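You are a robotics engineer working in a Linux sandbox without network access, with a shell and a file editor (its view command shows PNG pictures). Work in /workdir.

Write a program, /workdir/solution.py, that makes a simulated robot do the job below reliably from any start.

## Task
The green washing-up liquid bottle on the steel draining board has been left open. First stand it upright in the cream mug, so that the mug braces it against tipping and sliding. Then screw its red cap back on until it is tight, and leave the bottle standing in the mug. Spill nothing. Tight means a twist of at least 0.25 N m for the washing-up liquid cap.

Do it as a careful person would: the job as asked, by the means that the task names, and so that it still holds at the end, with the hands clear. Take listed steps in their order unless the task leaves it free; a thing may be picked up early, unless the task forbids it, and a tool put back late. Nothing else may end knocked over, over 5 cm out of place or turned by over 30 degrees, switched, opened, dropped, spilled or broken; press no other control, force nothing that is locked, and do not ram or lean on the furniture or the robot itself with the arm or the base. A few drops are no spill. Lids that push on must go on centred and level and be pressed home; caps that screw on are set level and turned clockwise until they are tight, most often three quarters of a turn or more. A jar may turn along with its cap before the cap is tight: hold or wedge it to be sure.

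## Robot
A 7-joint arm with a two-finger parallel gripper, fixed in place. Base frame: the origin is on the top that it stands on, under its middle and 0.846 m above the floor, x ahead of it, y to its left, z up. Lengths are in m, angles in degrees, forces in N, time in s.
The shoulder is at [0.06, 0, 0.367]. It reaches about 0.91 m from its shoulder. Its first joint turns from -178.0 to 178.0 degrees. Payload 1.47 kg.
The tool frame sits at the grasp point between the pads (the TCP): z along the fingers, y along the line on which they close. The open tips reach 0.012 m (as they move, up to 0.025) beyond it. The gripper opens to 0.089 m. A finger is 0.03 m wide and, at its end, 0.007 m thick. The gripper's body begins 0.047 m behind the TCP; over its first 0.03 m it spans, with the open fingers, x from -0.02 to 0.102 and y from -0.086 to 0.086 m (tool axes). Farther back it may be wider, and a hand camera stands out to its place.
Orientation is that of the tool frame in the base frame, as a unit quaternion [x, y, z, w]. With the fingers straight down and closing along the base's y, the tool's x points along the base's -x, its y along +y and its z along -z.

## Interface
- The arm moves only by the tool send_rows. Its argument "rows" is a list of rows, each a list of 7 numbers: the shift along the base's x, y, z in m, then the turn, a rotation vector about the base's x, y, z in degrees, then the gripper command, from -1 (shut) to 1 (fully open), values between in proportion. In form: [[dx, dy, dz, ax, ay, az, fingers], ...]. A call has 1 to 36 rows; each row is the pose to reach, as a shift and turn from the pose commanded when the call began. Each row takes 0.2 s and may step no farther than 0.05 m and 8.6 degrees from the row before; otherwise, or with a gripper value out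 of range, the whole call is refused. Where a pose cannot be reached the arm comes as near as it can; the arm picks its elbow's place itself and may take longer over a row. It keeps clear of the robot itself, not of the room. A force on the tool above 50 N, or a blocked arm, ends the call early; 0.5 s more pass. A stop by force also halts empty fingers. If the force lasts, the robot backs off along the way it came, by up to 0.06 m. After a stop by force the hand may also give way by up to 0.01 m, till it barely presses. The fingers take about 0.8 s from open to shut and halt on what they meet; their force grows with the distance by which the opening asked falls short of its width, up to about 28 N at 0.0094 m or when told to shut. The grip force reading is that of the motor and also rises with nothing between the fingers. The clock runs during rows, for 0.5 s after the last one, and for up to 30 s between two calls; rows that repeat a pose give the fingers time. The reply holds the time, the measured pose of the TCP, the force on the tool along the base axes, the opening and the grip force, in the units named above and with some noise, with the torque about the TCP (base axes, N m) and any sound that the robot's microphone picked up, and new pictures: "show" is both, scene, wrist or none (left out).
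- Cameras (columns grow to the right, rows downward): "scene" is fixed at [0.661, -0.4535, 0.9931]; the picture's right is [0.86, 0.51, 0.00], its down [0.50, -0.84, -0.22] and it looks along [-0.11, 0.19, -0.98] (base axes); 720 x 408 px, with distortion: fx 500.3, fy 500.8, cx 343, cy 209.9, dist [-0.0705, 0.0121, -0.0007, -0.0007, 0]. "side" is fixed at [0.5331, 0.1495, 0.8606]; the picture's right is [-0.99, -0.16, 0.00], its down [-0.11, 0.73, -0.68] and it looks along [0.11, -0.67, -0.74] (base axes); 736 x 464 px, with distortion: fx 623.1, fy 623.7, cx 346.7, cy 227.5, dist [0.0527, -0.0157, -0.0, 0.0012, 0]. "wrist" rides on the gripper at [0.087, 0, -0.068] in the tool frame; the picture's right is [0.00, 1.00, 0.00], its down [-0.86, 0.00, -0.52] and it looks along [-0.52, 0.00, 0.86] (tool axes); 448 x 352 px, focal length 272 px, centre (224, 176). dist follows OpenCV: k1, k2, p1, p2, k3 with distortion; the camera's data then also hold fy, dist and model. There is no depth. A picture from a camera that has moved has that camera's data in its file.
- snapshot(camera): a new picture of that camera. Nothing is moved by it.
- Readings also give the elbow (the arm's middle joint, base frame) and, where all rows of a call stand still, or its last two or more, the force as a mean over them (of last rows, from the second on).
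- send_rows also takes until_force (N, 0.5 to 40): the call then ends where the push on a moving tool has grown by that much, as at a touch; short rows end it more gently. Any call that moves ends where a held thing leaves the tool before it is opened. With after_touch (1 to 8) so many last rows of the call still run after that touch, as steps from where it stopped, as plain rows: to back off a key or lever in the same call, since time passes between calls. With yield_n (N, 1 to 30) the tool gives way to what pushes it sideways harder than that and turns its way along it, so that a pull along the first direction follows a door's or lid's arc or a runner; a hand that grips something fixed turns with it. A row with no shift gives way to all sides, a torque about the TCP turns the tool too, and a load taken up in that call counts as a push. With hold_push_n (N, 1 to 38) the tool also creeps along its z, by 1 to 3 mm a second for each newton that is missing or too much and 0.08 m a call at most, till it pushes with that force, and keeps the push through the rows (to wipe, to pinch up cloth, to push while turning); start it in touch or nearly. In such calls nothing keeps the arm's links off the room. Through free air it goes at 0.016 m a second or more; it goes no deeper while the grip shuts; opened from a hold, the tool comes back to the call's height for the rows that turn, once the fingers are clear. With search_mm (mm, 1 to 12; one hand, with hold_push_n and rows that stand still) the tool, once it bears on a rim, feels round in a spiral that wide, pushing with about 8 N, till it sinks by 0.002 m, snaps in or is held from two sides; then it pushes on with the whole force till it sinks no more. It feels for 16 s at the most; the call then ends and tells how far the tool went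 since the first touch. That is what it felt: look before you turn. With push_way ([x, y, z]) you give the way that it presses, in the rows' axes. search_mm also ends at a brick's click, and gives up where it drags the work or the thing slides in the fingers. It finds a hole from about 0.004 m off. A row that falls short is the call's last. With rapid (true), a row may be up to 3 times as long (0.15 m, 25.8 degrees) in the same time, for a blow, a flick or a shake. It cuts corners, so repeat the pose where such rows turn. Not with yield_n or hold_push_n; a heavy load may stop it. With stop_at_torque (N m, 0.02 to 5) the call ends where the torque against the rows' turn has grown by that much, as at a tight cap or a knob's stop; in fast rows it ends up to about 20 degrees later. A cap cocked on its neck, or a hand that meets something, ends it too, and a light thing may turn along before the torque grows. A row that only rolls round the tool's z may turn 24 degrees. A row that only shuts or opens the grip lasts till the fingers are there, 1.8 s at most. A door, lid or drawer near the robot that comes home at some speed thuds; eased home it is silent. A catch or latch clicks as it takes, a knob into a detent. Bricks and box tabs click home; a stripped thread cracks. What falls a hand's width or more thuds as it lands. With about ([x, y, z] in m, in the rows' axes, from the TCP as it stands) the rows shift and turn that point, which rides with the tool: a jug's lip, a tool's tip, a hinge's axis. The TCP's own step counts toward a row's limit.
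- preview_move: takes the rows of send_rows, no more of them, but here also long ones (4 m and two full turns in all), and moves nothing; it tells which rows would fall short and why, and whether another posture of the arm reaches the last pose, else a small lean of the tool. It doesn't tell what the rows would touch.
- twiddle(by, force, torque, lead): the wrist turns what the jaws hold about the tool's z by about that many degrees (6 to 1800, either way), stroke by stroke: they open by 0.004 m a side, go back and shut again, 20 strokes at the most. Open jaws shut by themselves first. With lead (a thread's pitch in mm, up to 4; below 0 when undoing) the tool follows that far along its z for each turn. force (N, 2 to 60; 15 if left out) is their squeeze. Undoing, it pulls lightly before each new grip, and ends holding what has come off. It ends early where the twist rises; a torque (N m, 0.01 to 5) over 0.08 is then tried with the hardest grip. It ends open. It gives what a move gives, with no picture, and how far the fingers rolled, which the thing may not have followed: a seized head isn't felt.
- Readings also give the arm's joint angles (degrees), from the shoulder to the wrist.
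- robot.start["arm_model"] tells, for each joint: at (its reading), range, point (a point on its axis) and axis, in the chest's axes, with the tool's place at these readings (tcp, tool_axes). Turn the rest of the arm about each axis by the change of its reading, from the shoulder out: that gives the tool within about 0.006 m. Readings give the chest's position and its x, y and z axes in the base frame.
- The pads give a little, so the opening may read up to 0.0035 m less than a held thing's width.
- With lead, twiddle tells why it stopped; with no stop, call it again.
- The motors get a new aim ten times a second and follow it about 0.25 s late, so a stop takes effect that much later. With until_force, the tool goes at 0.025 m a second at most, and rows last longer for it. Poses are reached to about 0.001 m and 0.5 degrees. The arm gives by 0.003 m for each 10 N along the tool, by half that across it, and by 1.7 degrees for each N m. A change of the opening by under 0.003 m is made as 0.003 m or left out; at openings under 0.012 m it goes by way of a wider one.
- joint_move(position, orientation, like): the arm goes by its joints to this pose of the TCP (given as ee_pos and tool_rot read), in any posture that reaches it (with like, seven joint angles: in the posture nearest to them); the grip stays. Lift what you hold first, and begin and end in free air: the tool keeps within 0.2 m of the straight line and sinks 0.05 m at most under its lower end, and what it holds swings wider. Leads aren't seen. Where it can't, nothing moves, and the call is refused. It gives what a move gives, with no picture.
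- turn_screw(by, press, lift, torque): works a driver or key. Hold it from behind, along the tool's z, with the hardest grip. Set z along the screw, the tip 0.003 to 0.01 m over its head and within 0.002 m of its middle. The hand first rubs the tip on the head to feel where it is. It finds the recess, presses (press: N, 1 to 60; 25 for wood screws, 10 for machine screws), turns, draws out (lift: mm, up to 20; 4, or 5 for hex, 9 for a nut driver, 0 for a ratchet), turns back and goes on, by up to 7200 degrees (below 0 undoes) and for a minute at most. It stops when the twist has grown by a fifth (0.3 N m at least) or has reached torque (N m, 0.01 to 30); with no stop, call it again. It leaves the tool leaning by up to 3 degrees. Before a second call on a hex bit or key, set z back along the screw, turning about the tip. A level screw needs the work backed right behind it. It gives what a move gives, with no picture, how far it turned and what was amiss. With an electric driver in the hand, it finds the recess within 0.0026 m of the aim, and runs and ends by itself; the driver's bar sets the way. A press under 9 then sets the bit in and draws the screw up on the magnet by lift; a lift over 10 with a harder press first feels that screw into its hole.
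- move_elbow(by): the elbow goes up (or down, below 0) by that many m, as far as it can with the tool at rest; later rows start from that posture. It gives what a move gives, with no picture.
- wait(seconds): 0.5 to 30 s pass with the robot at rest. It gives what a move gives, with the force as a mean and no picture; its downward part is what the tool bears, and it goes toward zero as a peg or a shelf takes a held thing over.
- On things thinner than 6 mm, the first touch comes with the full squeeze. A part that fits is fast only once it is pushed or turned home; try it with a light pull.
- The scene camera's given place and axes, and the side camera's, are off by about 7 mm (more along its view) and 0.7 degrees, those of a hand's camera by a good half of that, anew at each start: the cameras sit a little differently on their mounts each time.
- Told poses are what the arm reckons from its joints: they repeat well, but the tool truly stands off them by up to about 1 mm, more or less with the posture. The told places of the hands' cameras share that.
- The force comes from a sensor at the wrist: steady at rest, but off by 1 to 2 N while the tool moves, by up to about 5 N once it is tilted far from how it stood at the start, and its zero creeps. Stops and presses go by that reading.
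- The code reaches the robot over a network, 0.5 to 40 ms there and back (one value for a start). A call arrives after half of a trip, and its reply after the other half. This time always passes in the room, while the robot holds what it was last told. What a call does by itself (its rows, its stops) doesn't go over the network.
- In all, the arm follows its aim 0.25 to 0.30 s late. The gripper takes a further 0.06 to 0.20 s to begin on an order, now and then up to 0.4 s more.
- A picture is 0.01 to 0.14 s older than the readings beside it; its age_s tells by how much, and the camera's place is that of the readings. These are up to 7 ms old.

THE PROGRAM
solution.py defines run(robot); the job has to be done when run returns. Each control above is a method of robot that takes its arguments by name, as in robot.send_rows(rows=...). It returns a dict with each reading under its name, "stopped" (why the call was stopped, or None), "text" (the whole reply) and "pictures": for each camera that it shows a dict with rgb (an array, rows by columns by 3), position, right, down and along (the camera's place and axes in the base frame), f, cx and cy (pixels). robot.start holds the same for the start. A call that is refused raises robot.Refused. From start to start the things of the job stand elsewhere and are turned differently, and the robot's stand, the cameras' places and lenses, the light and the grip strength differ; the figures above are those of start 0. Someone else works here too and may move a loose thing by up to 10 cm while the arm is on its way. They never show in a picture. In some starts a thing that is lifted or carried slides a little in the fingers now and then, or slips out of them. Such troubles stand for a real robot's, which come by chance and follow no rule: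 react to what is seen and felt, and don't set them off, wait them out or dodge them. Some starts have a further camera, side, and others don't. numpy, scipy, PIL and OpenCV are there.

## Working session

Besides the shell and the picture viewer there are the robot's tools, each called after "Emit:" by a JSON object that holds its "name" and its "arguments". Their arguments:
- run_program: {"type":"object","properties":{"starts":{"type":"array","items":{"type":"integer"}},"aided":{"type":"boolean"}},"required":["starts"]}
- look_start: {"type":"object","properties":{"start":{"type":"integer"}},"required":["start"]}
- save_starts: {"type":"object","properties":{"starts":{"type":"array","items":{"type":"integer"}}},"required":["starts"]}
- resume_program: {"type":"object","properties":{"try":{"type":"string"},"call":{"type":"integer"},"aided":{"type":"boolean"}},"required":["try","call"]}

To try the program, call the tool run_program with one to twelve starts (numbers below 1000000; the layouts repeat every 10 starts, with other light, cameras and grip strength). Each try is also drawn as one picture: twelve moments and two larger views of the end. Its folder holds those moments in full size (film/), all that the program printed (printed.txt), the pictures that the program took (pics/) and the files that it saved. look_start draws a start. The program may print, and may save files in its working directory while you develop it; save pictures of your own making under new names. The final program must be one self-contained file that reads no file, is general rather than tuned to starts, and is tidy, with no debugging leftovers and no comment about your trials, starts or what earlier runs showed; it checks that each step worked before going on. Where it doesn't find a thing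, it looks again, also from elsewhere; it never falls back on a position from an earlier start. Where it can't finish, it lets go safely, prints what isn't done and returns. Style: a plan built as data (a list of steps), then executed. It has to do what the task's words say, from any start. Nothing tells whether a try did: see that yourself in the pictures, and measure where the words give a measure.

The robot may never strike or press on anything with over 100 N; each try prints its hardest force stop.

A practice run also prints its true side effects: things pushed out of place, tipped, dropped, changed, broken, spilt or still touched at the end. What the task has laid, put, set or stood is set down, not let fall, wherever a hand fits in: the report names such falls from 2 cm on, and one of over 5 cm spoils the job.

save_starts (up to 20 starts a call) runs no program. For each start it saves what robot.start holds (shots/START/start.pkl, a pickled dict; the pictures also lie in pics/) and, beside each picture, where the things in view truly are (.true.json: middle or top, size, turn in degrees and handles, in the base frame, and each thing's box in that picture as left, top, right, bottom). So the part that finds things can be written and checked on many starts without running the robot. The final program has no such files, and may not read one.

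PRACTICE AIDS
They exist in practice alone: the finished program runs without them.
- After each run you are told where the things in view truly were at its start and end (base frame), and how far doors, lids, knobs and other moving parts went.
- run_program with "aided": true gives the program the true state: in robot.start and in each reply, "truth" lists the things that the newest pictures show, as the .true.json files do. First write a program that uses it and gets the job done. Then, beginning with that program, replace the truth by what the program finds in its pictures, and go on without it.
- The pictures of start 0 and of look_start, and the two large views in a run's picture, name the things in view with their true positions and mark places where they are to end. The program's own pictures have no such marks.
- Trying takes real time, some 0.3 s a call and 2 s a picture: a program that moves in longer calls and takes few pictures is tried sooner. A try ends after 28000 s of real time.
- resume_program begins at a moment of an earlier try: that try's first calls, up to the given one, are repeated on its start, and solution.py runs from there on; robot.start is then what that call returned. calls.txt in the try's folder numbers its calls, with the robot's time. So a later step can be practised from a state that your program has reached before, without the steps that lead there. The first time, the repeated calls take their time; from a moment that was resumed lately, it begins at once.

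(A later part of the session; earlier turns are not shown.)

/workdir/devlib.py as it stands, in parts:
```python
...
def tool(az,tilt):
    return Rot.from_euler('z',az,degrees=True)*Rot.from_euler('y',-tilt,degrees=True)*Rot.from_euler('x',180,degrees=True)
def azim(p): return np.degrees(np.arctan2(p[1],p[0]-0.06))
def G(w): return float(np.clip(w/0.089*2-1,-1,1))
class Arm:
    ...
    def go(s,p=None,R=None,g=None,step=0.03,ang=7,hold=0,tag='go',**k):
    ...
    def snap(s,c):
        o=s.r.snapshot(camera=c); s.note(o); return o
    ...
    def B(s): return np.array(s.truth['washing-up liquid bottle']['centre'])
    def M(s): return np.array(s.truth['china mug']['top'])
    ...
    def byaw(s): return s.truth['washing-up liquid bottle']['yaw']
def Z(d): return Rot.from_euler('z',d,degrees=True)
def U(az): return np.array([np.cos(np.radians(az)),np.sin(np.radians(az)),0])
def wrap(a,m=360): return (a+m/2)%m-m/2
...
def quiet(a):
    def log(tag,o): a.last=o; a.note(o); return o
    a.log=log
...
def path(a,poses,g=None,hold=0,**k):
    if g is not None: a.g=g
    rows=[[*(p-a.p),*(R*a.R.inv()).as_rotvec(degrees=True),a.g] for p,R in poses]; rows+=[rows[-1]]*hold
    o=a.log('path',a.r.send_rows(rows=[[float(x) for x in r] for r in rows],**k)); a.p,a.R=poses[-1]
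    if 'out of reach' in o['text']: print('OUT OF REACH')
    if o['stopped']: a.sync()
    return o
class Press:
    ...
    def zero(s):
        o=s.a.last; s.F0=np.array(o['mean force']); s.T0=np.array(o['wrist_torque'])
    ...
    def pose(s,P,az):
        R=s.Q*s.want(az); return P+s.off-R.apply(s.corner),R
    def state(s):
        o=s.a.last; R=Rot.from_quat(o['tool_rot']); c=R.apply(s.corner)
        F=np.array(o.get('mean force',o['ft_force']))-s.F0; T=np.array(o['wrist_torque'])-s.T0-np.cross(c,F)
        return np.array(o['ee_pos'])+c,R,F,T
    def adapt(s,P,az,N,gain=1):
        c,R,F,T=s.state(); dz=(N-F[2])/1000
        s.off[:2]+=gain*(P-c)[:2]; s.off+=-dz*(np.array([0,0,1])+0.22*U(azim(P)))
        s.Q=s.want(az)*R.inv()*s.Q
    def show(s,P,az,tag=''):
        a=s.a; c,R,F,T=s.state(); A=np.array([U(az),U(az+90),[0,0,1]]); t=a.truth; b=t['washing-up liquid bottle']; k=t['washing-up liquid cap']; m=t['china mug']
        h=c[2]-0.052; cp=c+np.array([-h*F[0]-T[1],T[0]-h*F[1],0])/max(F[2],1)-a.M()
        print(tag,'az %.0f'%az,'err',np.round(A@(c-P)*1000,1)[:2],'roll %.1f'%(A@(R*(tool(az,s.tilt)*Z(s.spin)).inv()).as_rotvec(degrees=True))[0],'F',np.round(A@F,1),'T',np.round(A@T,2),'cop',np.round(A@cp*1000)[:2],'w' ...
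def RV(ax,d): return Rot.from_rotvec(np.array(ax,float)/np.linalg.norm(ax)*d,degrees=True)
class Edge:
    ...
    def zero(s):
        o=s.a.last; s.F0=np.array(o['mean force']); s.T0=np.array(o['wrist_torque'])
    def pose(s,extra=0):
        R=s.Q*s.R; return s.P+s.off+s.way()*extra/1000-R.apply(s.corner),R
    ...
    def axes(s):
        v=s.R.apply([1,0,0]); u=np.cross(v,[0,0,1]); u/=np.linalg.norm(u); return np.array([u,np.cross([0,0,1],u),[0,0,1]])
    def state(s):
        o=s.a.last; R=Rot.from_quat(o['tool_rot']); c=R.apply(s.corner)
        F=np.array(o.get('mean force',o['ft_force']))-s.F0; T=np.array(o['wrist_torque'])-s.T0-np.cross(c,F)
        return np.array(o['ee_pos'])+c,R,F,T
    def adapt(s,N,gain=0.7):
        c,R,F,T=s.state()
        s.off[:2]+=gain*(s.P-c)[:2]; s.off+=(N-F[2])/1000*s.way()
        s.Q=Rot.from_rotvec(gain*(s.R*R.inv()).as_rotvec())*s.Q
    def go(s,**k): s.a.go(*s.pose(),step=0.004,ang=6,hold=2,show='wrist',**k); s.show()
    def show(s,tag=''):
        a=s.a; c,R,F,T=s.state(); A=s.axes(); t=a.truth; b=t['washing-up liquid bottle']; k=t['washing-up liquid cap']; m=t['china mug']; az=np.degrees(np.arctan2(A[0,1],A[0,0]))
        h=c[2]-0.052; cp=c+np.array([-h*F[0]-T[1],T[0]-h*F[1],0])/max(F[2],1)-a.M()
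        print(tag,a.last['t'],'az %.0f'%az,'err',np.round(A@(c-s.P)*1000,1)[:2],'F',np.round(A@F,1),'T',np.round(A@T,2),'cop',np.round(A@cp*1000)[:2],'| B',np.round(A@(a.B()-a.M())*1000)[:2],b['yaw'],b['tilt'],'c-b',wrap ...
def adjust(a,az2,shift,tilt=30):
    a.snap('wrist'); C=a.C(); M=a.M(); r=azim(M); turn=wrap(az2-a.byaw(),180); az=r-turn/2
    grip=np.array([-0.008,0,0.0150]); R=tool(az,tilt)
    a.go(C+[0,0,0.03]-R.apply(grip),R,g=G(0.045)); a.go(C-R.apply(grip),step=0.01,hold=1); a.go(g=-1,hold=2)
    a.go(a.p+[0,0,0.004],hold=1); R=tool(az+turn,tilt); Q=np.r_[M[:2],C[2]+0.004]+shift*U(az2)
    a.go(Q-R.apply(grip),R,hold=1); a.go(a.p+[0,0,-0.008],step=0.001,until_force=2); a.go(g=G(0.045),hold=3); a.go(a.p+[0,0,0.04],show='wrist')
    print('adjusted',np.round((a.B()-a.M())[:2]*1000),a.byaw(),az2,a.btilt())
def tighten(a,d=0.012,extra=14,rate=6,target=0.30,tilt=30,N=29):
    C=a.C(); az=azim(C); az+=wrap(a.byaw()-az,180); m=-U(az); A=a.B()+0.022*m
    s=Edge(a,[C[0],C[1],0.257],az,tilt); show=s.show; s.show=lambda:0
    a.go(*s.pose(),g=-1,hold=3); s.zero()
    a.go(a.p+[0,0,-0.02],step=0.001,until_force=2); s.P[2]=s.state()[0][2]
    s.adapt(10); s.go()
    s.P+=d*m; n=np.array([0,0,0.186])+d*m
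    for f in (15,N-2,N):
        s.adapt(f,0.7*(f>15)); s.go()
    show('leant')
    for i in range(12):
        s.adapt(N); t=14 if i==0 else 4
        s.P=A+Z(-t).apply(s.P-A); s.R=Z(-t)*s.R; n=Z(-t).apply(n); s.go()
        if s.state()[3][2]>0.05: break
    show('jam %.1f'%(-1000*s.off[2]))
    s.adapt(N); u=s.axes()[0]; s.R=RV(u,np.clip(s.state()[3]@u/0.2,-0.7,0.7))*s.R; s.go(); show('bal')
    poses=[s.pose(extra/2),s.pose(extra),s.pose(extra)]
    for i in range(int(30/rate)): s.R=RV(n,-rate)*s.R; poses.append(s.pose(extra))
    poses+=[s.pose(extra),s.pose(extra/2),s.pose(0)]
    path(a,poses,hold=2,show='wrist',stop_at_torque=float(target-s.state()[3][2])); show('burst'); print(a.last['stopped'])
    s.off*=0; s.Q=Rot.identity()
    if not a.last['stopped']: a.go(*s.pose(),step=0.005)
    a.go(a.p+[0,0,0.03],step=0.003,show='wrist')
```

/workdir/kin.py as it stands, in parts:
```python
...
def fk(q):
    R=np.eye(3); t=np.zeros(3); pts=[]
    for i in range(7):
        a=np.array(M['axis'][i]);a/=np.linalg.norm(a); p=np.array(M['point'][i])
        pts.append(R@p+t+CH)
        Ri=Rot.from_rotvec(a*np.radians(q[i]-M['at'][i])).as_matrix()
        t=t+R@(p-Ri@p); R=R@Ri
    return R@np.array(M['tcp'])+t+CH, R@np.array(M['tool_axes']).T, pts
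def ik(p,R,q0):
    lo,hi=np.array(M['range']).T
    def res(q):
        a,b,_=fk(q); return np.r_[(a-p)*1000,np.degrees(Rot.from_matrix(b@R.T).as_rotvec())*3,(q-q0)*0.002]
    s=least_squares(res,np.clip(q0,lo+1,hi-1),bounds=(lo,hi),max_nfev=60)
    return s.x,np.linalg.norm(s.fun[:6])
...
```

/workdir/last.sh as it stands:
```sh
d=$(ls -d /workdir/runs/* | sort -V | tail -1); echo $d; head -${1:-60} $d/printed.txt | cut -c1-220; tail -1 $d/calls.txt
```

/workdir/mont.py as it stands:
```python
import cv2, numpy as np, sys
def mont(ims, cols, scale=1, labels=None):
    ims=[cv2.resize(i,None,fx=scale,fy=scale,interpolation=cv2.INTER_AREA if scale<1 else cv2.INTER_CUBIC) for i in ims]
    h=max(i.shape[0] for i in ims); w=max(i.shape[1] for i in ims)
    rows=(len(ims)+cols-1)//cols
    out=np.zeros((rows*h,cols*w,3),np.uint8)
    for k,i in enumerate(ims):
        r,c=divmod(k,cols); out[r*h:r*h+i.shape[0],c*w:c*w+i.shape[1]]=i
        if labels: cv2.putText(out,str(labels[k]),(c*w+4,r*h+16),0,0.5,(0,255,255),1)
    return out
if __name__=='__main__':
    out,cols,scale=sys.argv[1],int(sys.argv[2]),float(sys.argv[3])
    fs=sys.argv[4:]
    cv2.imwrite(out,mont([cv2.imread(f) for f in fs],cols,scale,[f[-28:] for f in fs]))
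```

```bash
cd /workdir && python3 - <<'EOF'
s=open('devlib.py').read()
s=s.replace("""    poses=[s.pose(extra/2),s.pose(extra),s.pose(extra)]
    for i in range(int(30/rate)): s.R=RV(n,-rate)*s.R; poses.append(s.pose(extra))
    poses+=[s.pose(extra),s.pose(extra/2),s.pose(0)]
    path(a,poses,hold=2,show='wrist',stop_at_torque=float(target-s.state()[3][2])); show('burst'); print(a.last['stopped'])
""","""    for extra,rate,k,target in bursts:
        poses=[s.pose(extra/2),s.pose(extra),s.pose(extra)]
        for i in range(k): s.R=RV(n,-rate)*s.R; poses.append(s.pose(extra))
        poses+=[s.pose(extra),s.pose(extra/2),s.pose(0)]
        kw=dict(stop_at_torque=float(target-s.state()[3][2])) if target else {}
        if rate>8.5: kw['rapid']=True
        path(a,poses,hold=2,show='wrist',**kw); show('burst')
        if a.last['stopped']: break
        s.adapt(N); u=s.axes()[0]; s.R=RV(u,np.clip(s.state()[3]@u/0.2,-0.7,0.7))*s.R
""").replace("extra=14,rate=6,target=0.30,","bursts=(),").replace("    show('leant')\n","").replace("; show('bal')","")
open('devlib.py','w').write(s)
EOF
cat > e24.py <<'EOF'
def run(robot):
    a=Arm(robot); quiet(a); a.snap('wrist')
    for shift,b in ((0.0,[(14,6,4,0),(14,6,2,0)]),(-0.002,[(14,6,2,0)]*2),(-0.002,[(17,6,2,0)]*2),(-0.002,[(14,20,1,0)]*2)):
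        adjust(a,azim(a.M())+35,shift); tighten(a,bursts=b)
EOF
cat devlib.py e24.py > solution.py
```

```text
(no output)
```

Emit:
{"name": "resume_program", "arguments": {"try": "runs/013_start0", "call": 47, "aided": true}}

```text
start 0: the program ran to its end; ended at 267 s after 100 calls; force stops 0; side effects: none; picture: runs/027_start0/film.png
truly, at the start (base frame, m): washing-up liquid bottle middle [0.733, -0.46, 0.143], turned -173.0 degrees; china mug top [0.7, -0.247, 0.059], turned -152.0 degrees; mug middle [0.684, -0.256, 0.099], turned -152.0 degrees; washing-up liquid cap middle [0.594, -0.368, 0.06], turned 135.0 degrees
truly, at the end (base frame, m): washing-up liquid bottle middle [0.697, -0.259, 0.15], turned 161.0 degrees; china mug top [0.7, -0.249, 0.059], turned -156.0 degrees; washing-up liquid cap middle [0.697, -0.259, 0.237], turned 35.0 degrees; mug middle [0.683, -0.256, 0.099], turned -156.0 degrees
adjusted [0. 0.] -166.0 13.896528399359674 0
jam 31.2 118.7 az -12 err [-0.6 -0.5] F [ 1.6 -0.1 28.6] T [0.02 0.04 0.07] cop [-23.  -8.] | B [-4. -9.] 169.0 3 c-b -109.0 g-c -72 tip [-1.  0.] M -152.0 
burst 122.9 az -36 err [-0.5 -0.4] F [ 1.7  0.3 28.8] T [-0.1   0.    0.11] cop [-17. -18.] | B [ -1. -11.] 163.0 3 c-b -121.0 g-c -78 tip [-0.  0.] M -152.0 
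burst 125.5 az -48 err [-0.5  0.5] F [ 2.2  1.  30.5] T [-0.1   0.02  0.17] cop [-18. -22.] | B [  1. -11.] 161.0 3 c-b -122.0 g-c -87 tip [0. 1.] M -152.0 
adjusted [-1.  1.] -166.0 13.81865049973376 0
jam 31.4 164.7 az -16 err [ 0.2 -0.2] F [ 1.7  0.3 28.5] T [ 0.06 -0.01  0.16] cop [-21. -10.] | B [ -4. -12.] 165.0 3 c-b -122.0 g-c -59 tip [-1.  1.] M -152.0 
burst 168.5 az -28 err [-0.4  0.2] F [ 1.9  0.2 28.6] T [-0.05 -0.01  0.15] cop [-21. -15.] | B [ -2. -11.] 163.0 3 c-b -122.0 g-c -69 tip [-2.  1.] M -153.0 
burst 171.1 az -40 err [0.5 0.3] F [ 1.9  0.4 30. ] T [-0.07  0.01  0.17] cop [-17. -18.] | B [  0. -11.] 161.0 3 c-b -123.0 g-c -78 tip [-2.  1.] M -153.0 
adjusted [-2.  0.] -166.0 13.81865049973376 0
jam 31.3 210.4 az -16 err [0.1 0.7] F [ 1.8  0.2 28.4] T [0.   0.03 0.15] cop [-24. -12.] | B [ -5. -11.] 166.0 3 c-b -122.0 g-c -60 tip [-1.  0.] M -154.0 
burst 214.1 az -28 err [ 0.2 -0.1] F [ 1.7  0.4 29.6] T [-0.07  0.03  0.16] cop [-20. -19.] | B [ -1. -12.] 163.0 3 c-b -122.0 g-c -69 tip [-2. -0.] M -154.0 
burst 216.7 az -40 err [-0.1  0.9] F [ 1.9  1.3 29.6] T [-0.03  0.04  0.17] cop [-19. -24.] | B [  0. -11.] 161.0 3 c-b -123.0 g-c -78 tip [-1. -0.] M -154.0 
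adjusted [-2. -1.] -166.0 13.81865049973376 0
jam 31.3 256.3 az -16 err [0.2 0.9] F [ 1.7  0.5 28.5] T [0.06 0.03 0.17] cop [-23. -13.] | B [ -4. -12.] 166.0 3 c-b -122.0 g-c -60 tip [-1. -1.] M -154.0 
burst 259.9 az -36 err [-0.1 -0.4] F [ 2.1  0.9 30.2] T [-0.01  0.05  0.11] cop [-22. -21.] | B [ -1. -12.] 163.0 3 c-b -125.0 g-c -74 tip [-1. -0.] M -155.0 
burst 262.3 az -56 err [ 0.5 -0.3] F [ 1.9  1.3 30.8] T [-0.07  0.05  0.14] cop [-14. -27.] | B [  3. -12.] 161.0 3 c-b -126.0 g-c -91 tip [ 1. -0.] M -156.0
```

```bash
cd /workdir && cat > e25.py <<'EOF'
def lean(a,flat,d=0.012,N=29):
    C=a.C(); az=azim(C); az+=wrap(a.byaw()-az,180); m=-U(az); A=a.B()+0.022*m
    s=Edge(a,[C[0],C[1],0.257],az,30); show=s.show; s.show=lambda:0
    if flat: s.corner=np.array([0,0,0.0245]); s.R=tool(az,0)*Z(-90)
    a.go(*s.pose(),g=G(0.021) if flat else -1,hold=4); s.zero()
    a.go(a.p+[0,0,-0.02],step=0.001,until_force=2); s.P[2]=s.state()[0][2]
    s.adapt(10); s.go()
    s.P+=d*m; n=np.array([0,0,0.186])+d*m
    if flat: s.R=RV(np.cross([0,0,1],m),np.degrees(d/0.186))*s.R
    for f in (15,N-2,N):
        s.adapt(f,0.7*(f>15)); s.go()
    return s,show,A,n
def run(robot):
    a=Arm(robot); quiet(a); a.snap('wrist')
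    s,show,A,n=lean(a,False)
    for th,t in ((0.12,-4),(0.08,4),(0.05,-4),(0.03,4)):
        poses=[]
        for i in range(5): s.P=A+Z(t).apply(s.P-A); s.R=Z(t)*s.R; poses.append(s.pose())
        path(a,poses,stop_at_torque=th,show='wrist'); show(th)
        if a.last['stopped']: break
    s.off*=0; s.Q=Rot.identity()
    if not a.last['stopped']: a.go(*s.pose(),step=0.005)
    a.go(a.p+[0,0,0.03],step=0.003,show='wrist')
    adjust(a,azim(a.M())+35,-0.001)
    s,show,A,n=lean(a,True); show('flat')
    for i in range(12):
        s.adapt(29); t=14 if i==0 else 4
        s.P=A+Z(-t).apply(s.P-A); s.R=Z(-t)*s.R; n=Z(-t).apply(n); s.go()
        if s.state()[3][2]>0.05: break
    show('jam')
    for th in (0.15,0.2,0.25,0.30,0.35):
        a.g=G(a.last['width']); s.go(); show('pre'); print(a.last['width'])
        poses=[s.pose(7),s.pose(14),s.pose(14)]
        for i in range(12): s.R=RV(n,-1.0 if th<0.26 else -2)*s.R; poses.append(s.pose(14))
        poses+=[s.pose(14),s.pose(7),s.pose(0)]
        path(a,poses,hold=2,show='wrist',stop_at_torque=float(th-s.state()[3][2])); show(th); print(a.last['width'])
        if a.last['stopped']:
            R=s.state()[1]; s.R=RV(n,(R*s.R.inv()).as_rotvec(degrees=True)[2])*s.R
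EOF
cat devlib.py e25.py > solution.py
```

```text
(no output)
```

Emit:
{"name": "resume_program", "arguments": {"try": "runs/013_start0", "call": 47, "aided": true}}

```text
start 0: the program ran to its end; ended at 161 s after 40 calls; force stops 0; side effects: dish soap/cap is still touched; picture: runs/028_start0/film.png
truly, at the start (base frame, m): washing-up liquid bottle middle [0.733, -0.46, 0.143], turned -173.0 degrees; china mug top [0.7, -0.247, 0.059], turned -152.0 degrees; mug middle [0.684, -0.256, 0.099], turned -152.0 degrees; washing-up liquid cap middle [0.594, -0.368, 0.06], turned 135.0 degrees
truly, at the end (base frame, m): washing-up liquid bottle middle [0.697, -0.259, 0.15], turned 160.0 degrees; china mug top [0.7, -0.248, 0.059], turned -152.0 degrees; washing-up liquid cap middle [0.697, -0.261, 0.238], turned 49.0 degrees; mug middle [0.684, -0.256, 0.099], turned -152.0 degrees
0.12 97.7 az -37 err [0.5 4.4] F [0.  0.3 2.6] T [-0.03 -0.03 -0.  ] cop [ -1. -39.] | B [-6. -2.] 161.0 3 c-b -107.0 g-c -91 tip [-0.  0.] M -152.0 in row 2: the torque grew by the
adjusted [-2.  1.] -166.0 13.896528399359674 0
flat 129.9 az 14 err [0.8 0.1] F [ 2.4  1.  29.5] T [ 0.14 -0.16 -0.01] cop [-23.  -0.] | B [-5.  1.] -166.0 2 c-b -108.0 g-c -72 tip [-6.  1.] M -152.0 
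jam 137.5 az -20 err [-0.6 -0.4] F [ 2.4  0.9 28.8] T [ 0.16 -0.22  0.12] cop [-20. -12.] | B [ -3. -11.] 163.0 2 c-b -111.0 g-c -72 tip [-6.  0.] M -152.0 
pre 138.7 az -20 err [-0.5 -0.5] F [ 2.5  0.8 28.7] T [ 0.19 -0.22  0.06] cop [-20. -11.] | B [ -3. -11.] 162.0 2 c-b -110.0 g-c -72 tip [-6. -0.] M -152.0 
0.0176
0.15 140.4 az -32 err [1.  0.9] F [0.4 0.2 2.3] T [ 0.03 -0.07 -0.  ] cop [ -7. -10.] | B [  2. -11.] 162.0 1 c-b -110.0 g-c -84 tip [-8. -1.] M -152.0 in row 6: the torque grew by the
0.0211
pre 143.5 az -21 err [-0.1 -1.1] F [ 2.7  1.  28.1] T [ 0.18 -0.26 -0.01] cop [-20. -12.] | B [ -3. -11.] 162.0 3 c-b -111.0 g-c -72 tip [-4. -0.] M -152.0 
0.0243
0.2 145.3 az -33 err [1.1 0.7] F [0.6 0.3 4.8] T [ 0.05 -0.05 -0.02] cop [-20. -15.] | B [  1. -11.] 162.0 1 c-b -112.0 g-c -83 tip [-7. -1.] M -152.0 in row 6: the torque grew by the
0.0189
pre 148.2 az -23 err [ 1.3 -0.4] F [0.2 0.  3. ] T [ 0.06 -0.04 -0.01] cop [-8.  8.] | B [ -1. -11.] 162.0 1 c-b -112.0 g-c -73 tip [-8.  0.] M -152.0 in row 9: the held thing left th
0.016
0.25 149.2 az -35 err [2.5 0.1] F [-0.6 -0.1  1.8] T [-0.03 -0.08 -0.01] cop [103. -21.] | B [ 4. -9.] 161.0 1 c-b -111.0 g-c -85 tip [-10.  -3.] M -152.0 in row 3: the torque grew by the
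0.0195
pre 151.8 az -23 err [-1.8 -0.8] F [ 1.3  0.2 25.7] T [ 0.07 -0.02 -0.  ] cop [-20. -11.] | B [ -3. -10.] 161.0 2 c-b -111.0 g-c -73 tip [-6. -2.] M -152.0 
0.0216
0.3 154.4 az -47 err [-8.9 -5. ] F [ 0.1  0.  -0.2] T [ 0.01 -0.   -0.01] cop [-25. -16.] | B [ 7. -8.] 161.0 1 c-b -112.0 g-c -96 tip [-21. -14.] M -152.0 in row 6: the held thing left th
0.0344
pre 156.3 az -29 err [-7.7 -2.4] F [-1.  -0.2  3.9] T [ 0.06 -0.07 -0.01] cop [44. 10.] | B [  2. -10.] 160.0 0 c-b -111.0 g-c -78 tip [-19.  -4.] M -152.0 
0.0371
0.35 160.9 az -53 err [-6.2 -5.4] F [-0.8 -0.4  3.8] T [ 0.09 -0.08 -0.  ] cop [45. 21.] | B [ 7. -9.] 160.0 1 c-b -111.0 g-c -102 tip [-18. -10.] M -152.0 
0.0371
```

```bash
cd /workdir && ./last.sh 7
```

```text
/workdir/runs/028_start0
0.12 97.7 az -37 err [0.5 4.4] F [0.  0.3 2.6] T [-0.03 -0.03 -0.  ] cop [ -1. -39.] | B [-6. -2.] 161.0 3 c-b -107.0 g-c -91 tip [-0.  0.] M -152.0 in row 2: the torque grew by the
adjusted [-2.  1.] -166.0 13.896528399359674 0
flat 129.9 az 14 err [0.8 0.1] F [ 2.4  1.  29.5] T [ 0.14 -0.16 -0.01] cop [-23.  -0.] | B [-5.  1.] -166.0 2 c-b -108.0 g-c -72 tip [-6.  1.] M -152.0 
jam 137.5 az -20 err [-0.6 -0.4] F [ 2.4  0.9 28.8] T [ 0.16 -0.22  0.12] cop [-20. -12.] | B [ -3. -11.] 163.0 2 c-b -111.0 g-c -72 tip [-6.  0.] M -152.0 
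pre 138.7 az -20 err [-0.5 -0.5] F [ 2.5  0.8 28.7] T [ 0.19 -0.22  0.06] cop [-20. -11.] | B [ -3. -11.] 162.0 2 c-b -110.0 g-c -72 tip [-6. -0.] M -152.0 
0.0176
0.15 140.4 az -32 err [1.  0.9] F [0.4 0.2 2.3] T [ 0.03 -0.07 -0.  ] cop [ -7. -10.] | B [  2. -11.] 162.0 1 c-b -110.0 g-c -84 tip [-8. -1.] M -152.0 in row 6: the torque grew by the
87 160.9 s send_rows
```

```bash
cd /workdir && sed -n '1,12p' e25.py >> devlib.py && cat > e26.py <<'EOF'
def run(robot):
    a=Arm(robot); quiet(a); a.snap('wrist'); C=a.C(); az=azim(C)
    for tilt in (30,0):
        for rate in (1.5,4,8,20):
            out=[]
            for th in (0.3,0.2,0.12,0.08,0.05,0.03):
                s=Edge(a,[C[0]-0.03,C[1],0.28],az+20,tilt); a.go(*s.pose(),g=-1,hold=2)
                poses=[]
                for i in range(min(6,int(40/rate))): s.R=Z(-rate)*s.R; poses.append(s.pose())
                o=path(a,poses,stop_at_torque=th,**({'rapid':True} if rate>8 else {}))
                if o['stopped']: out.append((th,o['stopped'][11:16]))
            print(tilt,rate,out)
EOF
cat devlib.py e26.py > solution.py
```

```text
(no output)
```

Emit:
{"name": "resume_program", "arguments": {"try": "runs/013_start0", "call": 47, "aided": true}}

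```text
start 0: the program ran to its end; ended at 254 s after 97 calls; force stops 0; side effects: none; picture: runs/029_start0/film.png
truly, at the start (base frame, m): washing-up liquid bottle middle [0.733, -0.46, 0.143], turned -173.0 degrees; china mug top [0.7, -0.247, 0.059], turned -152.0 degrees; mug middle [0.684, -0.256, 0.099], turned -152.0 degrees; washing-up liquid cap middle [0.594, -0.368, 0.06], turned 135.0 degrees
truly, at the end (base frame, m): washing-up liquid bottle middle [0.7, -0.246, 0.15], turned 163.0 degrees; china mug top [0.7, -0.247, 0.059], turned -152.0 degrees; washing-up liquid cap middle [0.7, -0.246, 0.237], turned 55.0 degrees; mug middle [0.684, -0.256, 0.099], turned -152.0 degrees
30 1.5 [(0.03, 'row 3')]
30 4 []
30 8 []
30 20 [(0.05, 'row 2'), (0.03, 'row 2')]
0 1.5 []
0 4 []
0 8 []
0 20 []
```

```bash
cd /workdir && cat > e24.py <<'EOF'
def run(robot):
    a=Arm(robot); quiet(a); a.snap('wrist')
    for shift,b in ((-0.001,[(6,24,2,0)]),(-0.001,[(14,14,3,0)]),(-0.001,[(14,24,2,0)]),(-0.004,[(14,24,2,0)])):
        adjust(a,azim(a.M())+40,shift); tighten(a,bursts=b)
EOF
cat devlib.py e24.py > solution.py
```

```text
(no output)
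```

Emit:
{"name": "resume_program", "arguments": {"try": "runs/013_start0", "call": 47, "aided": true}}

```text
start 0: the program ran to its end; ended at 257 s after 97 calls; force stops 1, the hardest at 52 N; side effects: china mug was pushed out of place; picture: runs/030_start0/film.png
truly, at the start (base frame, m): washing-up liquid bottle middle [0.733, -0.46, 0.143], turned -173.0 degrees; china mug top [0.7, -0.247, 0.059], turned -152.0 degrees; mug middle [0.684, -0.256, 0.099], turned -152.0 degrees; washing-up liquid cap middle [0.594, -0.368, 0.06], turned 135.0 degrees
truly, at the end (base frame, m): washing-up liquid bottle middle [0.696, -0.283, 0.15], turned 132.0 degrees; china mug top [0.704, -0.276, 0.059], turned 132.0 degrees; washing-up liquid cap middle [0.696, -0.283, 0.237], turned 1.0 degrees; mug middle [0.692, -0.263, 0.099], turned 132.0 degrees
adjusted [-1.  0.] -161.0 18.896528399359674 0
jam 31.1 119.8 az -11 err [-0.6  0.5] F [ 1.9  0.4 28.4] T [ 0.03 -0.02  0.11] cop [-23. -11.] | B [ -5. -10.] 171.0 3 c-b -110.0 g-c -72 tip [-1.  0.] M -152.0 
burst 123.6 az -59 err [ 0.4 -0.5] F [ 1.7  0.8 31.7] T [-0.15  0.02  0.13] cop [-14. -23.] | B [  1. -11.] 156.0 4 c-b -128.0 g-c -87 tip [0. 1.] M -163.0 
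adjusted [-1.  1.] -161.0 18.538437471543073 0
jam 32.1 164.1 az -15 err [0.8 0.9] F [ 1.7  0.1 28.9] T [ 0.01 -0.03  0.2 ] cop [-19. -11.] | B [ -4. -11.] 168.0 3 c-b -129.0 g-c -54 tip [-0. -0.] M -163.0 
burst 168.1 az -57 err [ 1.1 -0.9] F [ 2.4  0.  33.4] T [-0.18 -0.01  0.13] cop [-17. -19.] | B [ -0. -12.] 148.0 3 c-b -131.0 g-c -74 tip [1. 1.] M -179.0 
adjusted [0. 0.] -162.0 18.106326858271565 0
jam 31.8 206.2 az -8 err [-0.1  0.4] F [ 2.1  0.1 29. ] T [0.03 0.02 0.08] cop [-23.  -9.] | B [ -4. -10.] 173.0 3 c-b -131.0 g-c -50 tip [-1.  0.] M -179.0 
burst 209.2 az -56 err [ 3.6 -1.4] F [-0.1  0.9  0.9] T [-0.12 -0.09  0.01] cop [  99. -313.] | B [  1. -11.] 143.0 2 c-b -131.0 g-c -68 tip [-1.  0.] M 160.0 in row 7: the force on the tool 
adjusted [-3.  1.] -163.0 17.60194041256603 0
jam 29.1 248.1 az -17 err [0.4 0.6] F [ 1.5  0.6 29.1] T [0.04 0.05 0.15] cop [-22. -14.] | B [ -5. -11.] 165.0 4 c-b -130.0 g-c -52 tip [-1. -0.] M 160.0 
burst 252.0 az -65 err [ 0.1 -2.9] F [ 1.4  0.8 30.9] T [-0.09  0.01  0.12] cop [-19. -24.] | B [ -2. -13.] 132.0 4 c-b -131.0 g-c -66 tip [-3. -1.] M 132.0
```

```bash
cd /workdir && python3 - <<'EOF'
import json,glob,pickle,numpy as np
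for s in range(20):
    d=pickle.load(open(f'shots/{s}/start.pkl','rb')); T={}
    for f in glob.glob(f'shots/{s}/pics/*.true.json'):
        for x in json.load(open(f))['things']: T[x['name']]=x
    if s==0: print(list(d.keys()))
    o={n:(x.get('centre',x.get('top')),x.get('yaw')) for n,x in T.items() if 'washing-up l' not in n and 'mug' not in n}
    if s<10: print(s,d['ee_pos'],round(d['joint angles'][6]),'cap',T['washing-up liquid cap']['centre'][:2],'mugyaw',T['mug']['yaw'],[ (n[:14],v) for n,v in o.items() if 'cold tap sp' in n or 'shelf' in n or 'sink' in n][:2])
    else: print(s,d['ee_pos'],T['washing-up liquid bottle']['centre'],np.round(d['pictures']['scene']['position'],2),d['pictures']['scene']['rgb'].shape,d['pictures']['wrist']['rgb'].shape,d['pictures']['wrist']['f'],'side' in d['pictures'])
EOF
python3 mont.py v/sc.png 4 0.6 $(for i in 0 1 2 3 4 5 6 7 8 9 10 11 12 13 14 15 16 17 18 19; do ls shots/$i/pics/*scene.png; done)
```

```text
['stopped', 'text', 't', 'ee_pos', 'tool_rot', 'ft_force', 'wrist_torque', 'width', 'grip_force', 'joint angles', 'elbow', 'chest position', 'chest axes', 'pictures', 'arm_model']
0 [0.4499, -0.1082, 0.3765] 159 cap [0.594, -0.368] mugyaw -152.0 []Traceback (most recent call last):
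  File "<stdin>", line 8, in <module>
KeyError: 'washing-up liquid cap'
```

View /workdir/v/sc.png

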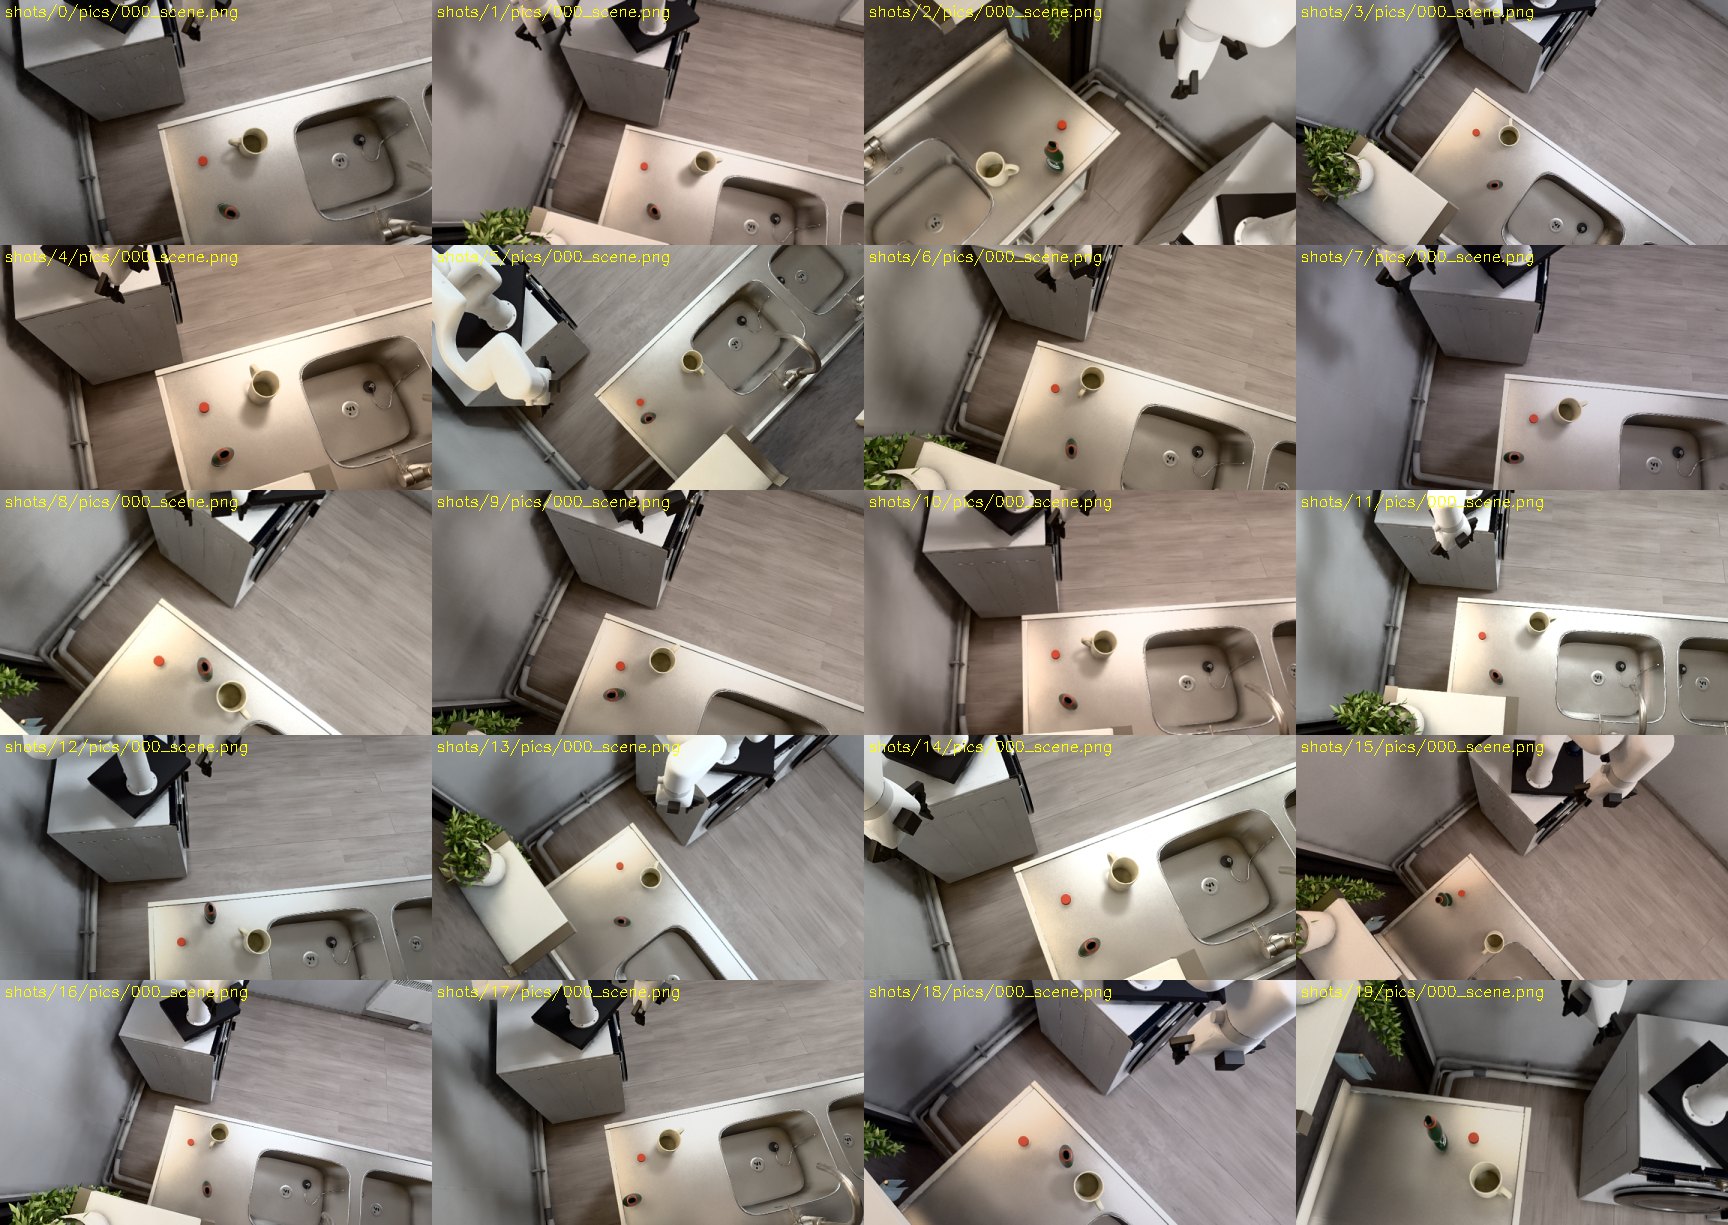

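```bash
cd /workdir && python3 - <<'EOF'
import json,glob,pickle,numpy as np
for s in range(20):
    d=pickle.load(open(f'shots/{s}/start.pkl','rb')); T={}
    for f in glob.glob(f'shots/{s}/pics/*.true.json'):
        for x in json.load(open(f))['things']: T[x['name']]=x
    o={n:(x.get('centre',x.get('top')),x.get('yaw')) for n,x in T.items() if 'washing-up l' not in n and 'mug' not in n}
    print(s,np.round(d['ee_pos'],2),round(d['joint angles'][6]),'cap',T.get('washing-up liquid cap',{}).get('centre'),[ (n[:10],v) for n,v in o.items() if 'cold tap sp' in n or 'plant' in n][:2],d['pictures']['wrist']['rgb'].shape[:2],round(d['pictures']['wrist']['f']),'side' in d['pictures'])
EOF
```

```text
0 [ 0.45 -0.11  0.38] 159 cap [0.594, -0.368, 0.06] [] (352, 448) 272 True
1 [ 0.19 -0.44  0.45] 107 cap None [] (352, 448) 272 True
2 [ 0.35 -0.31  0.45] 133 cap None [] (352, 448) 272 True
3 [ 0.28 -0.26  0.37] 127 cap None [] (352, 448) 272 True
4 [ 0.39 -0.23  0.39] 142 cap [0.629, -0.332, 0.06] [] (352, 448) 272 True
5 [ 0.35 -0.3   0.41] 135 cap [0.629, -0.332, 0.06] [] (352, 448) 272 True
6 [ 0.41 -0.21  0.39] 145 cap [0.594, -0.368, 0.06] [] (352, 448) 272 True
7 [ 0.15 -0.43  0.42] 101 cap None [] (352, 448) 272 True
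8 [ 0.38 -0.19  0.46] 146 cap None [] (352, 448) 272 True
9 [ 0.41 -0.12  0.46] 155 cap None [] (352, 448) 272 True
10 [ 0.46 -0.12  0.4 ] 156 cap [0.594, -0.368, 0.06] [] (352, 448) 272 True
11 [ 0.38 -0.27  0.38] 139 cap [0.594, -0.368, 0.06] [] (352, 448) 272 True
12 [0.39 0.07 0.43] -137 cap None [] (352, 448) 272 True
13 [ 0.45 -0.21  0.4 ] 150 cap [0.594, -0.368, 0.06] [] (352, 448) 272 True
14 [ 0.32 -0.39  0.4 ] 124 cap None [] (352, 448) 272 True
15 [0.34 0.11 0.48] -138 cap None [] (352, 448) 272 True
16 [ 0.32 -0.04  0.44] 128 cap None [] (352, 448) 272 True
17 [ 0.39 -0.02  0.37] -143 cap None [] (352, 448) 272 True
18 [0.46 0.02 0.43] -147 cap None [] (352, 448) 272 True
19 [ 0.33 -0.3   0.37] 130 cap [0.629, -0.332, 0.06] [] (352, 448) 272 True
```

```bash
cd /workdir && python3 - <<'EOF'
from kin import *
q=np.array([0,30,0,100,0,30,0.]); p,R,pts=fk(q)
print([np.round(R.T@(x-p),4) for x in pts[4:]], np.round(pts[1],4), M['range'])
S=np.array([0.06,0,0.367])
def stretch(p,R,L=0.2455):
    d=R.T@(S-p); return np.hypot(np.hypot(d[0],d[1])-0.076,d[2]+L)
K=np.array([-0.0145,0,0.0245])
for z in (0.245,0.055):
  for r in (0.52,0.6,0.76,0.79,0.82,0.85,0.88,0.91):
    for tilt in (30,45,60):
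        out=[]
        for daz in (0,30,45,60):
            R=tool(daz,tilt); p=np.array([0.06+r,0,z])-R@K
            q,e=ik(p,R,np.array([0,30,0,100,0,30,0.]))
            out.append('%.3f '%stretch(p,R)+('   x      ' if e>1 else '%4d %4d '%(q[3],q[5])))
        if z>0.1 or r in(0.52,0.6,0.79): print(z,r,tilt,*out)
EOF
```

```text
[array([-7.600e-02,  1.000e-04, -2.469e-01]), array([-7.600e-02,  1.000e-04, -2.469e-01]), array([-1.000e-04,  1.000e-04, -1.498e-01])] [5.990e-02 1.000e-04 3.671e-01] [[-175.0, 175.0], [-116.0, 118.0], [-175.0, 175.0], [-3.0, 181.0], [-175.0, 175.0], [-95.0, 178.0], [-175.0, 175.0]]
0.245 0.52 30 0.342  140   10  0.360  133   24  0.382  128   35  0.410  122   44 
0.245 0.52 45 0.287  151  -17  0.313  137   23  0.346  132   38  0.388  125   46 
0.245 0.52 60 0.259  157  -47  0.282  138  -50  0.322  135   50  0.376  126   62 
0.245 0.6 30 0.420  122   14  0.437  117   25  0.458  111   35  0.486  105   45 
0.245 0.6 45 0.366  134  -12  0.391  122   20  0.422  117   35  0.463  109   42 
0.245 0.6 60 0.338  141  -40  0.361  124  -24  0.398  123   17  0.450  110   54 
0.245 0.76 30 0.577   77   30  0.594   70   39  0.614   60   50  0.641   40   67 
0.245 0.76 45 0.526   95    2  0.549   85   20  0.578   76   34  0.617   58   54 
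0.245 0.76 60 0.497  103  -23  0.519   96    0  0.553   82   30  0.602   65   52 
0.245 0.79 30 0.607   64   35  0.624   55   46  0.644   37   60  0.670    x      
0.245 0.79 45 0.556   85    6  0.579   76   22  0.607   63   40  0.646   33   64 
0.245 0.79 60 0.527   94  -19  0.548   82   12  0.582   73   29  0.631   49   56 
0.245 0.82 30 0.637   45   44  0.653    x       0.673    x       0.699    x      
0.245 0.82 45 0.586   74   11  0.608   63   28  0.637   45   47  0.675    x      
0.245 0.82 60 0.557   85  -15  0.578   74   13  0.612   61   31  0.660    x      
0.245 0.85 30 0.667    x       0.683    x       0.703    x       0.729    x      
0.245 0.85 45 0.616   60   17  0.638   44   35  0.666    x       0.705    x      
0.245 0.85 60 0.587   74   -9  0.608   62   17  0.641   40   40  0.689    x      
0.245 0.88 30 0.696    x       0.713    x       0.732    x       0.758    x      
0.245 0.88 45 0.646   35   29  0.668    x       0.696    x       0.734    x      
0.245 0.88 60 0.617   59   -3  0.638   44   23  0.671    x       0.718    x      
0.245 0.91 30 0.726    x       0.742    x       0.762    x       0.788    x      
0.245 0.91 45 0.676    x       0.698    x       0.726    x       0.763    x      
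0.245 0.91 60 0.647   34    8  0.668    x       0.700    x       0.747    x      
0.055 0.52 30 0.349  138  -21  0.362  135  -10  0.380  130    1  0.404  126   12 
0.055 0.52 45 0.330  142  -49  0.340  136  -30  0.363  135   -7  0.398  126   12 
0.055 0.52 60 0.344  139  -75  0.333  136  -41  0.362  135   -6  0.407  125   16 
0.055 0.6 30 0.426  121  -11  0.439  117    0  0.457  113    9  0.481  107   21 
0.055 0.6 45 0.401  127  -38  0.414  120  -19  0.437  117    1  0.473  109   18 
0.055 0.6 60 0.407  126  -62  0.404  118  -37  0.433  117    0  0.477  108   21 
0.055 0.79 30 0.612   62   18  0.625   54   29  0.643   38   44  0.667    x      
0.055 0.79 45 0.579   77   -8  0.595   70    8  0.619   57   27  0.654    x      
0.055 0.79 60 0.574   79  -32  0.580   74   -1  0.608   63   21  0.652    x      
```

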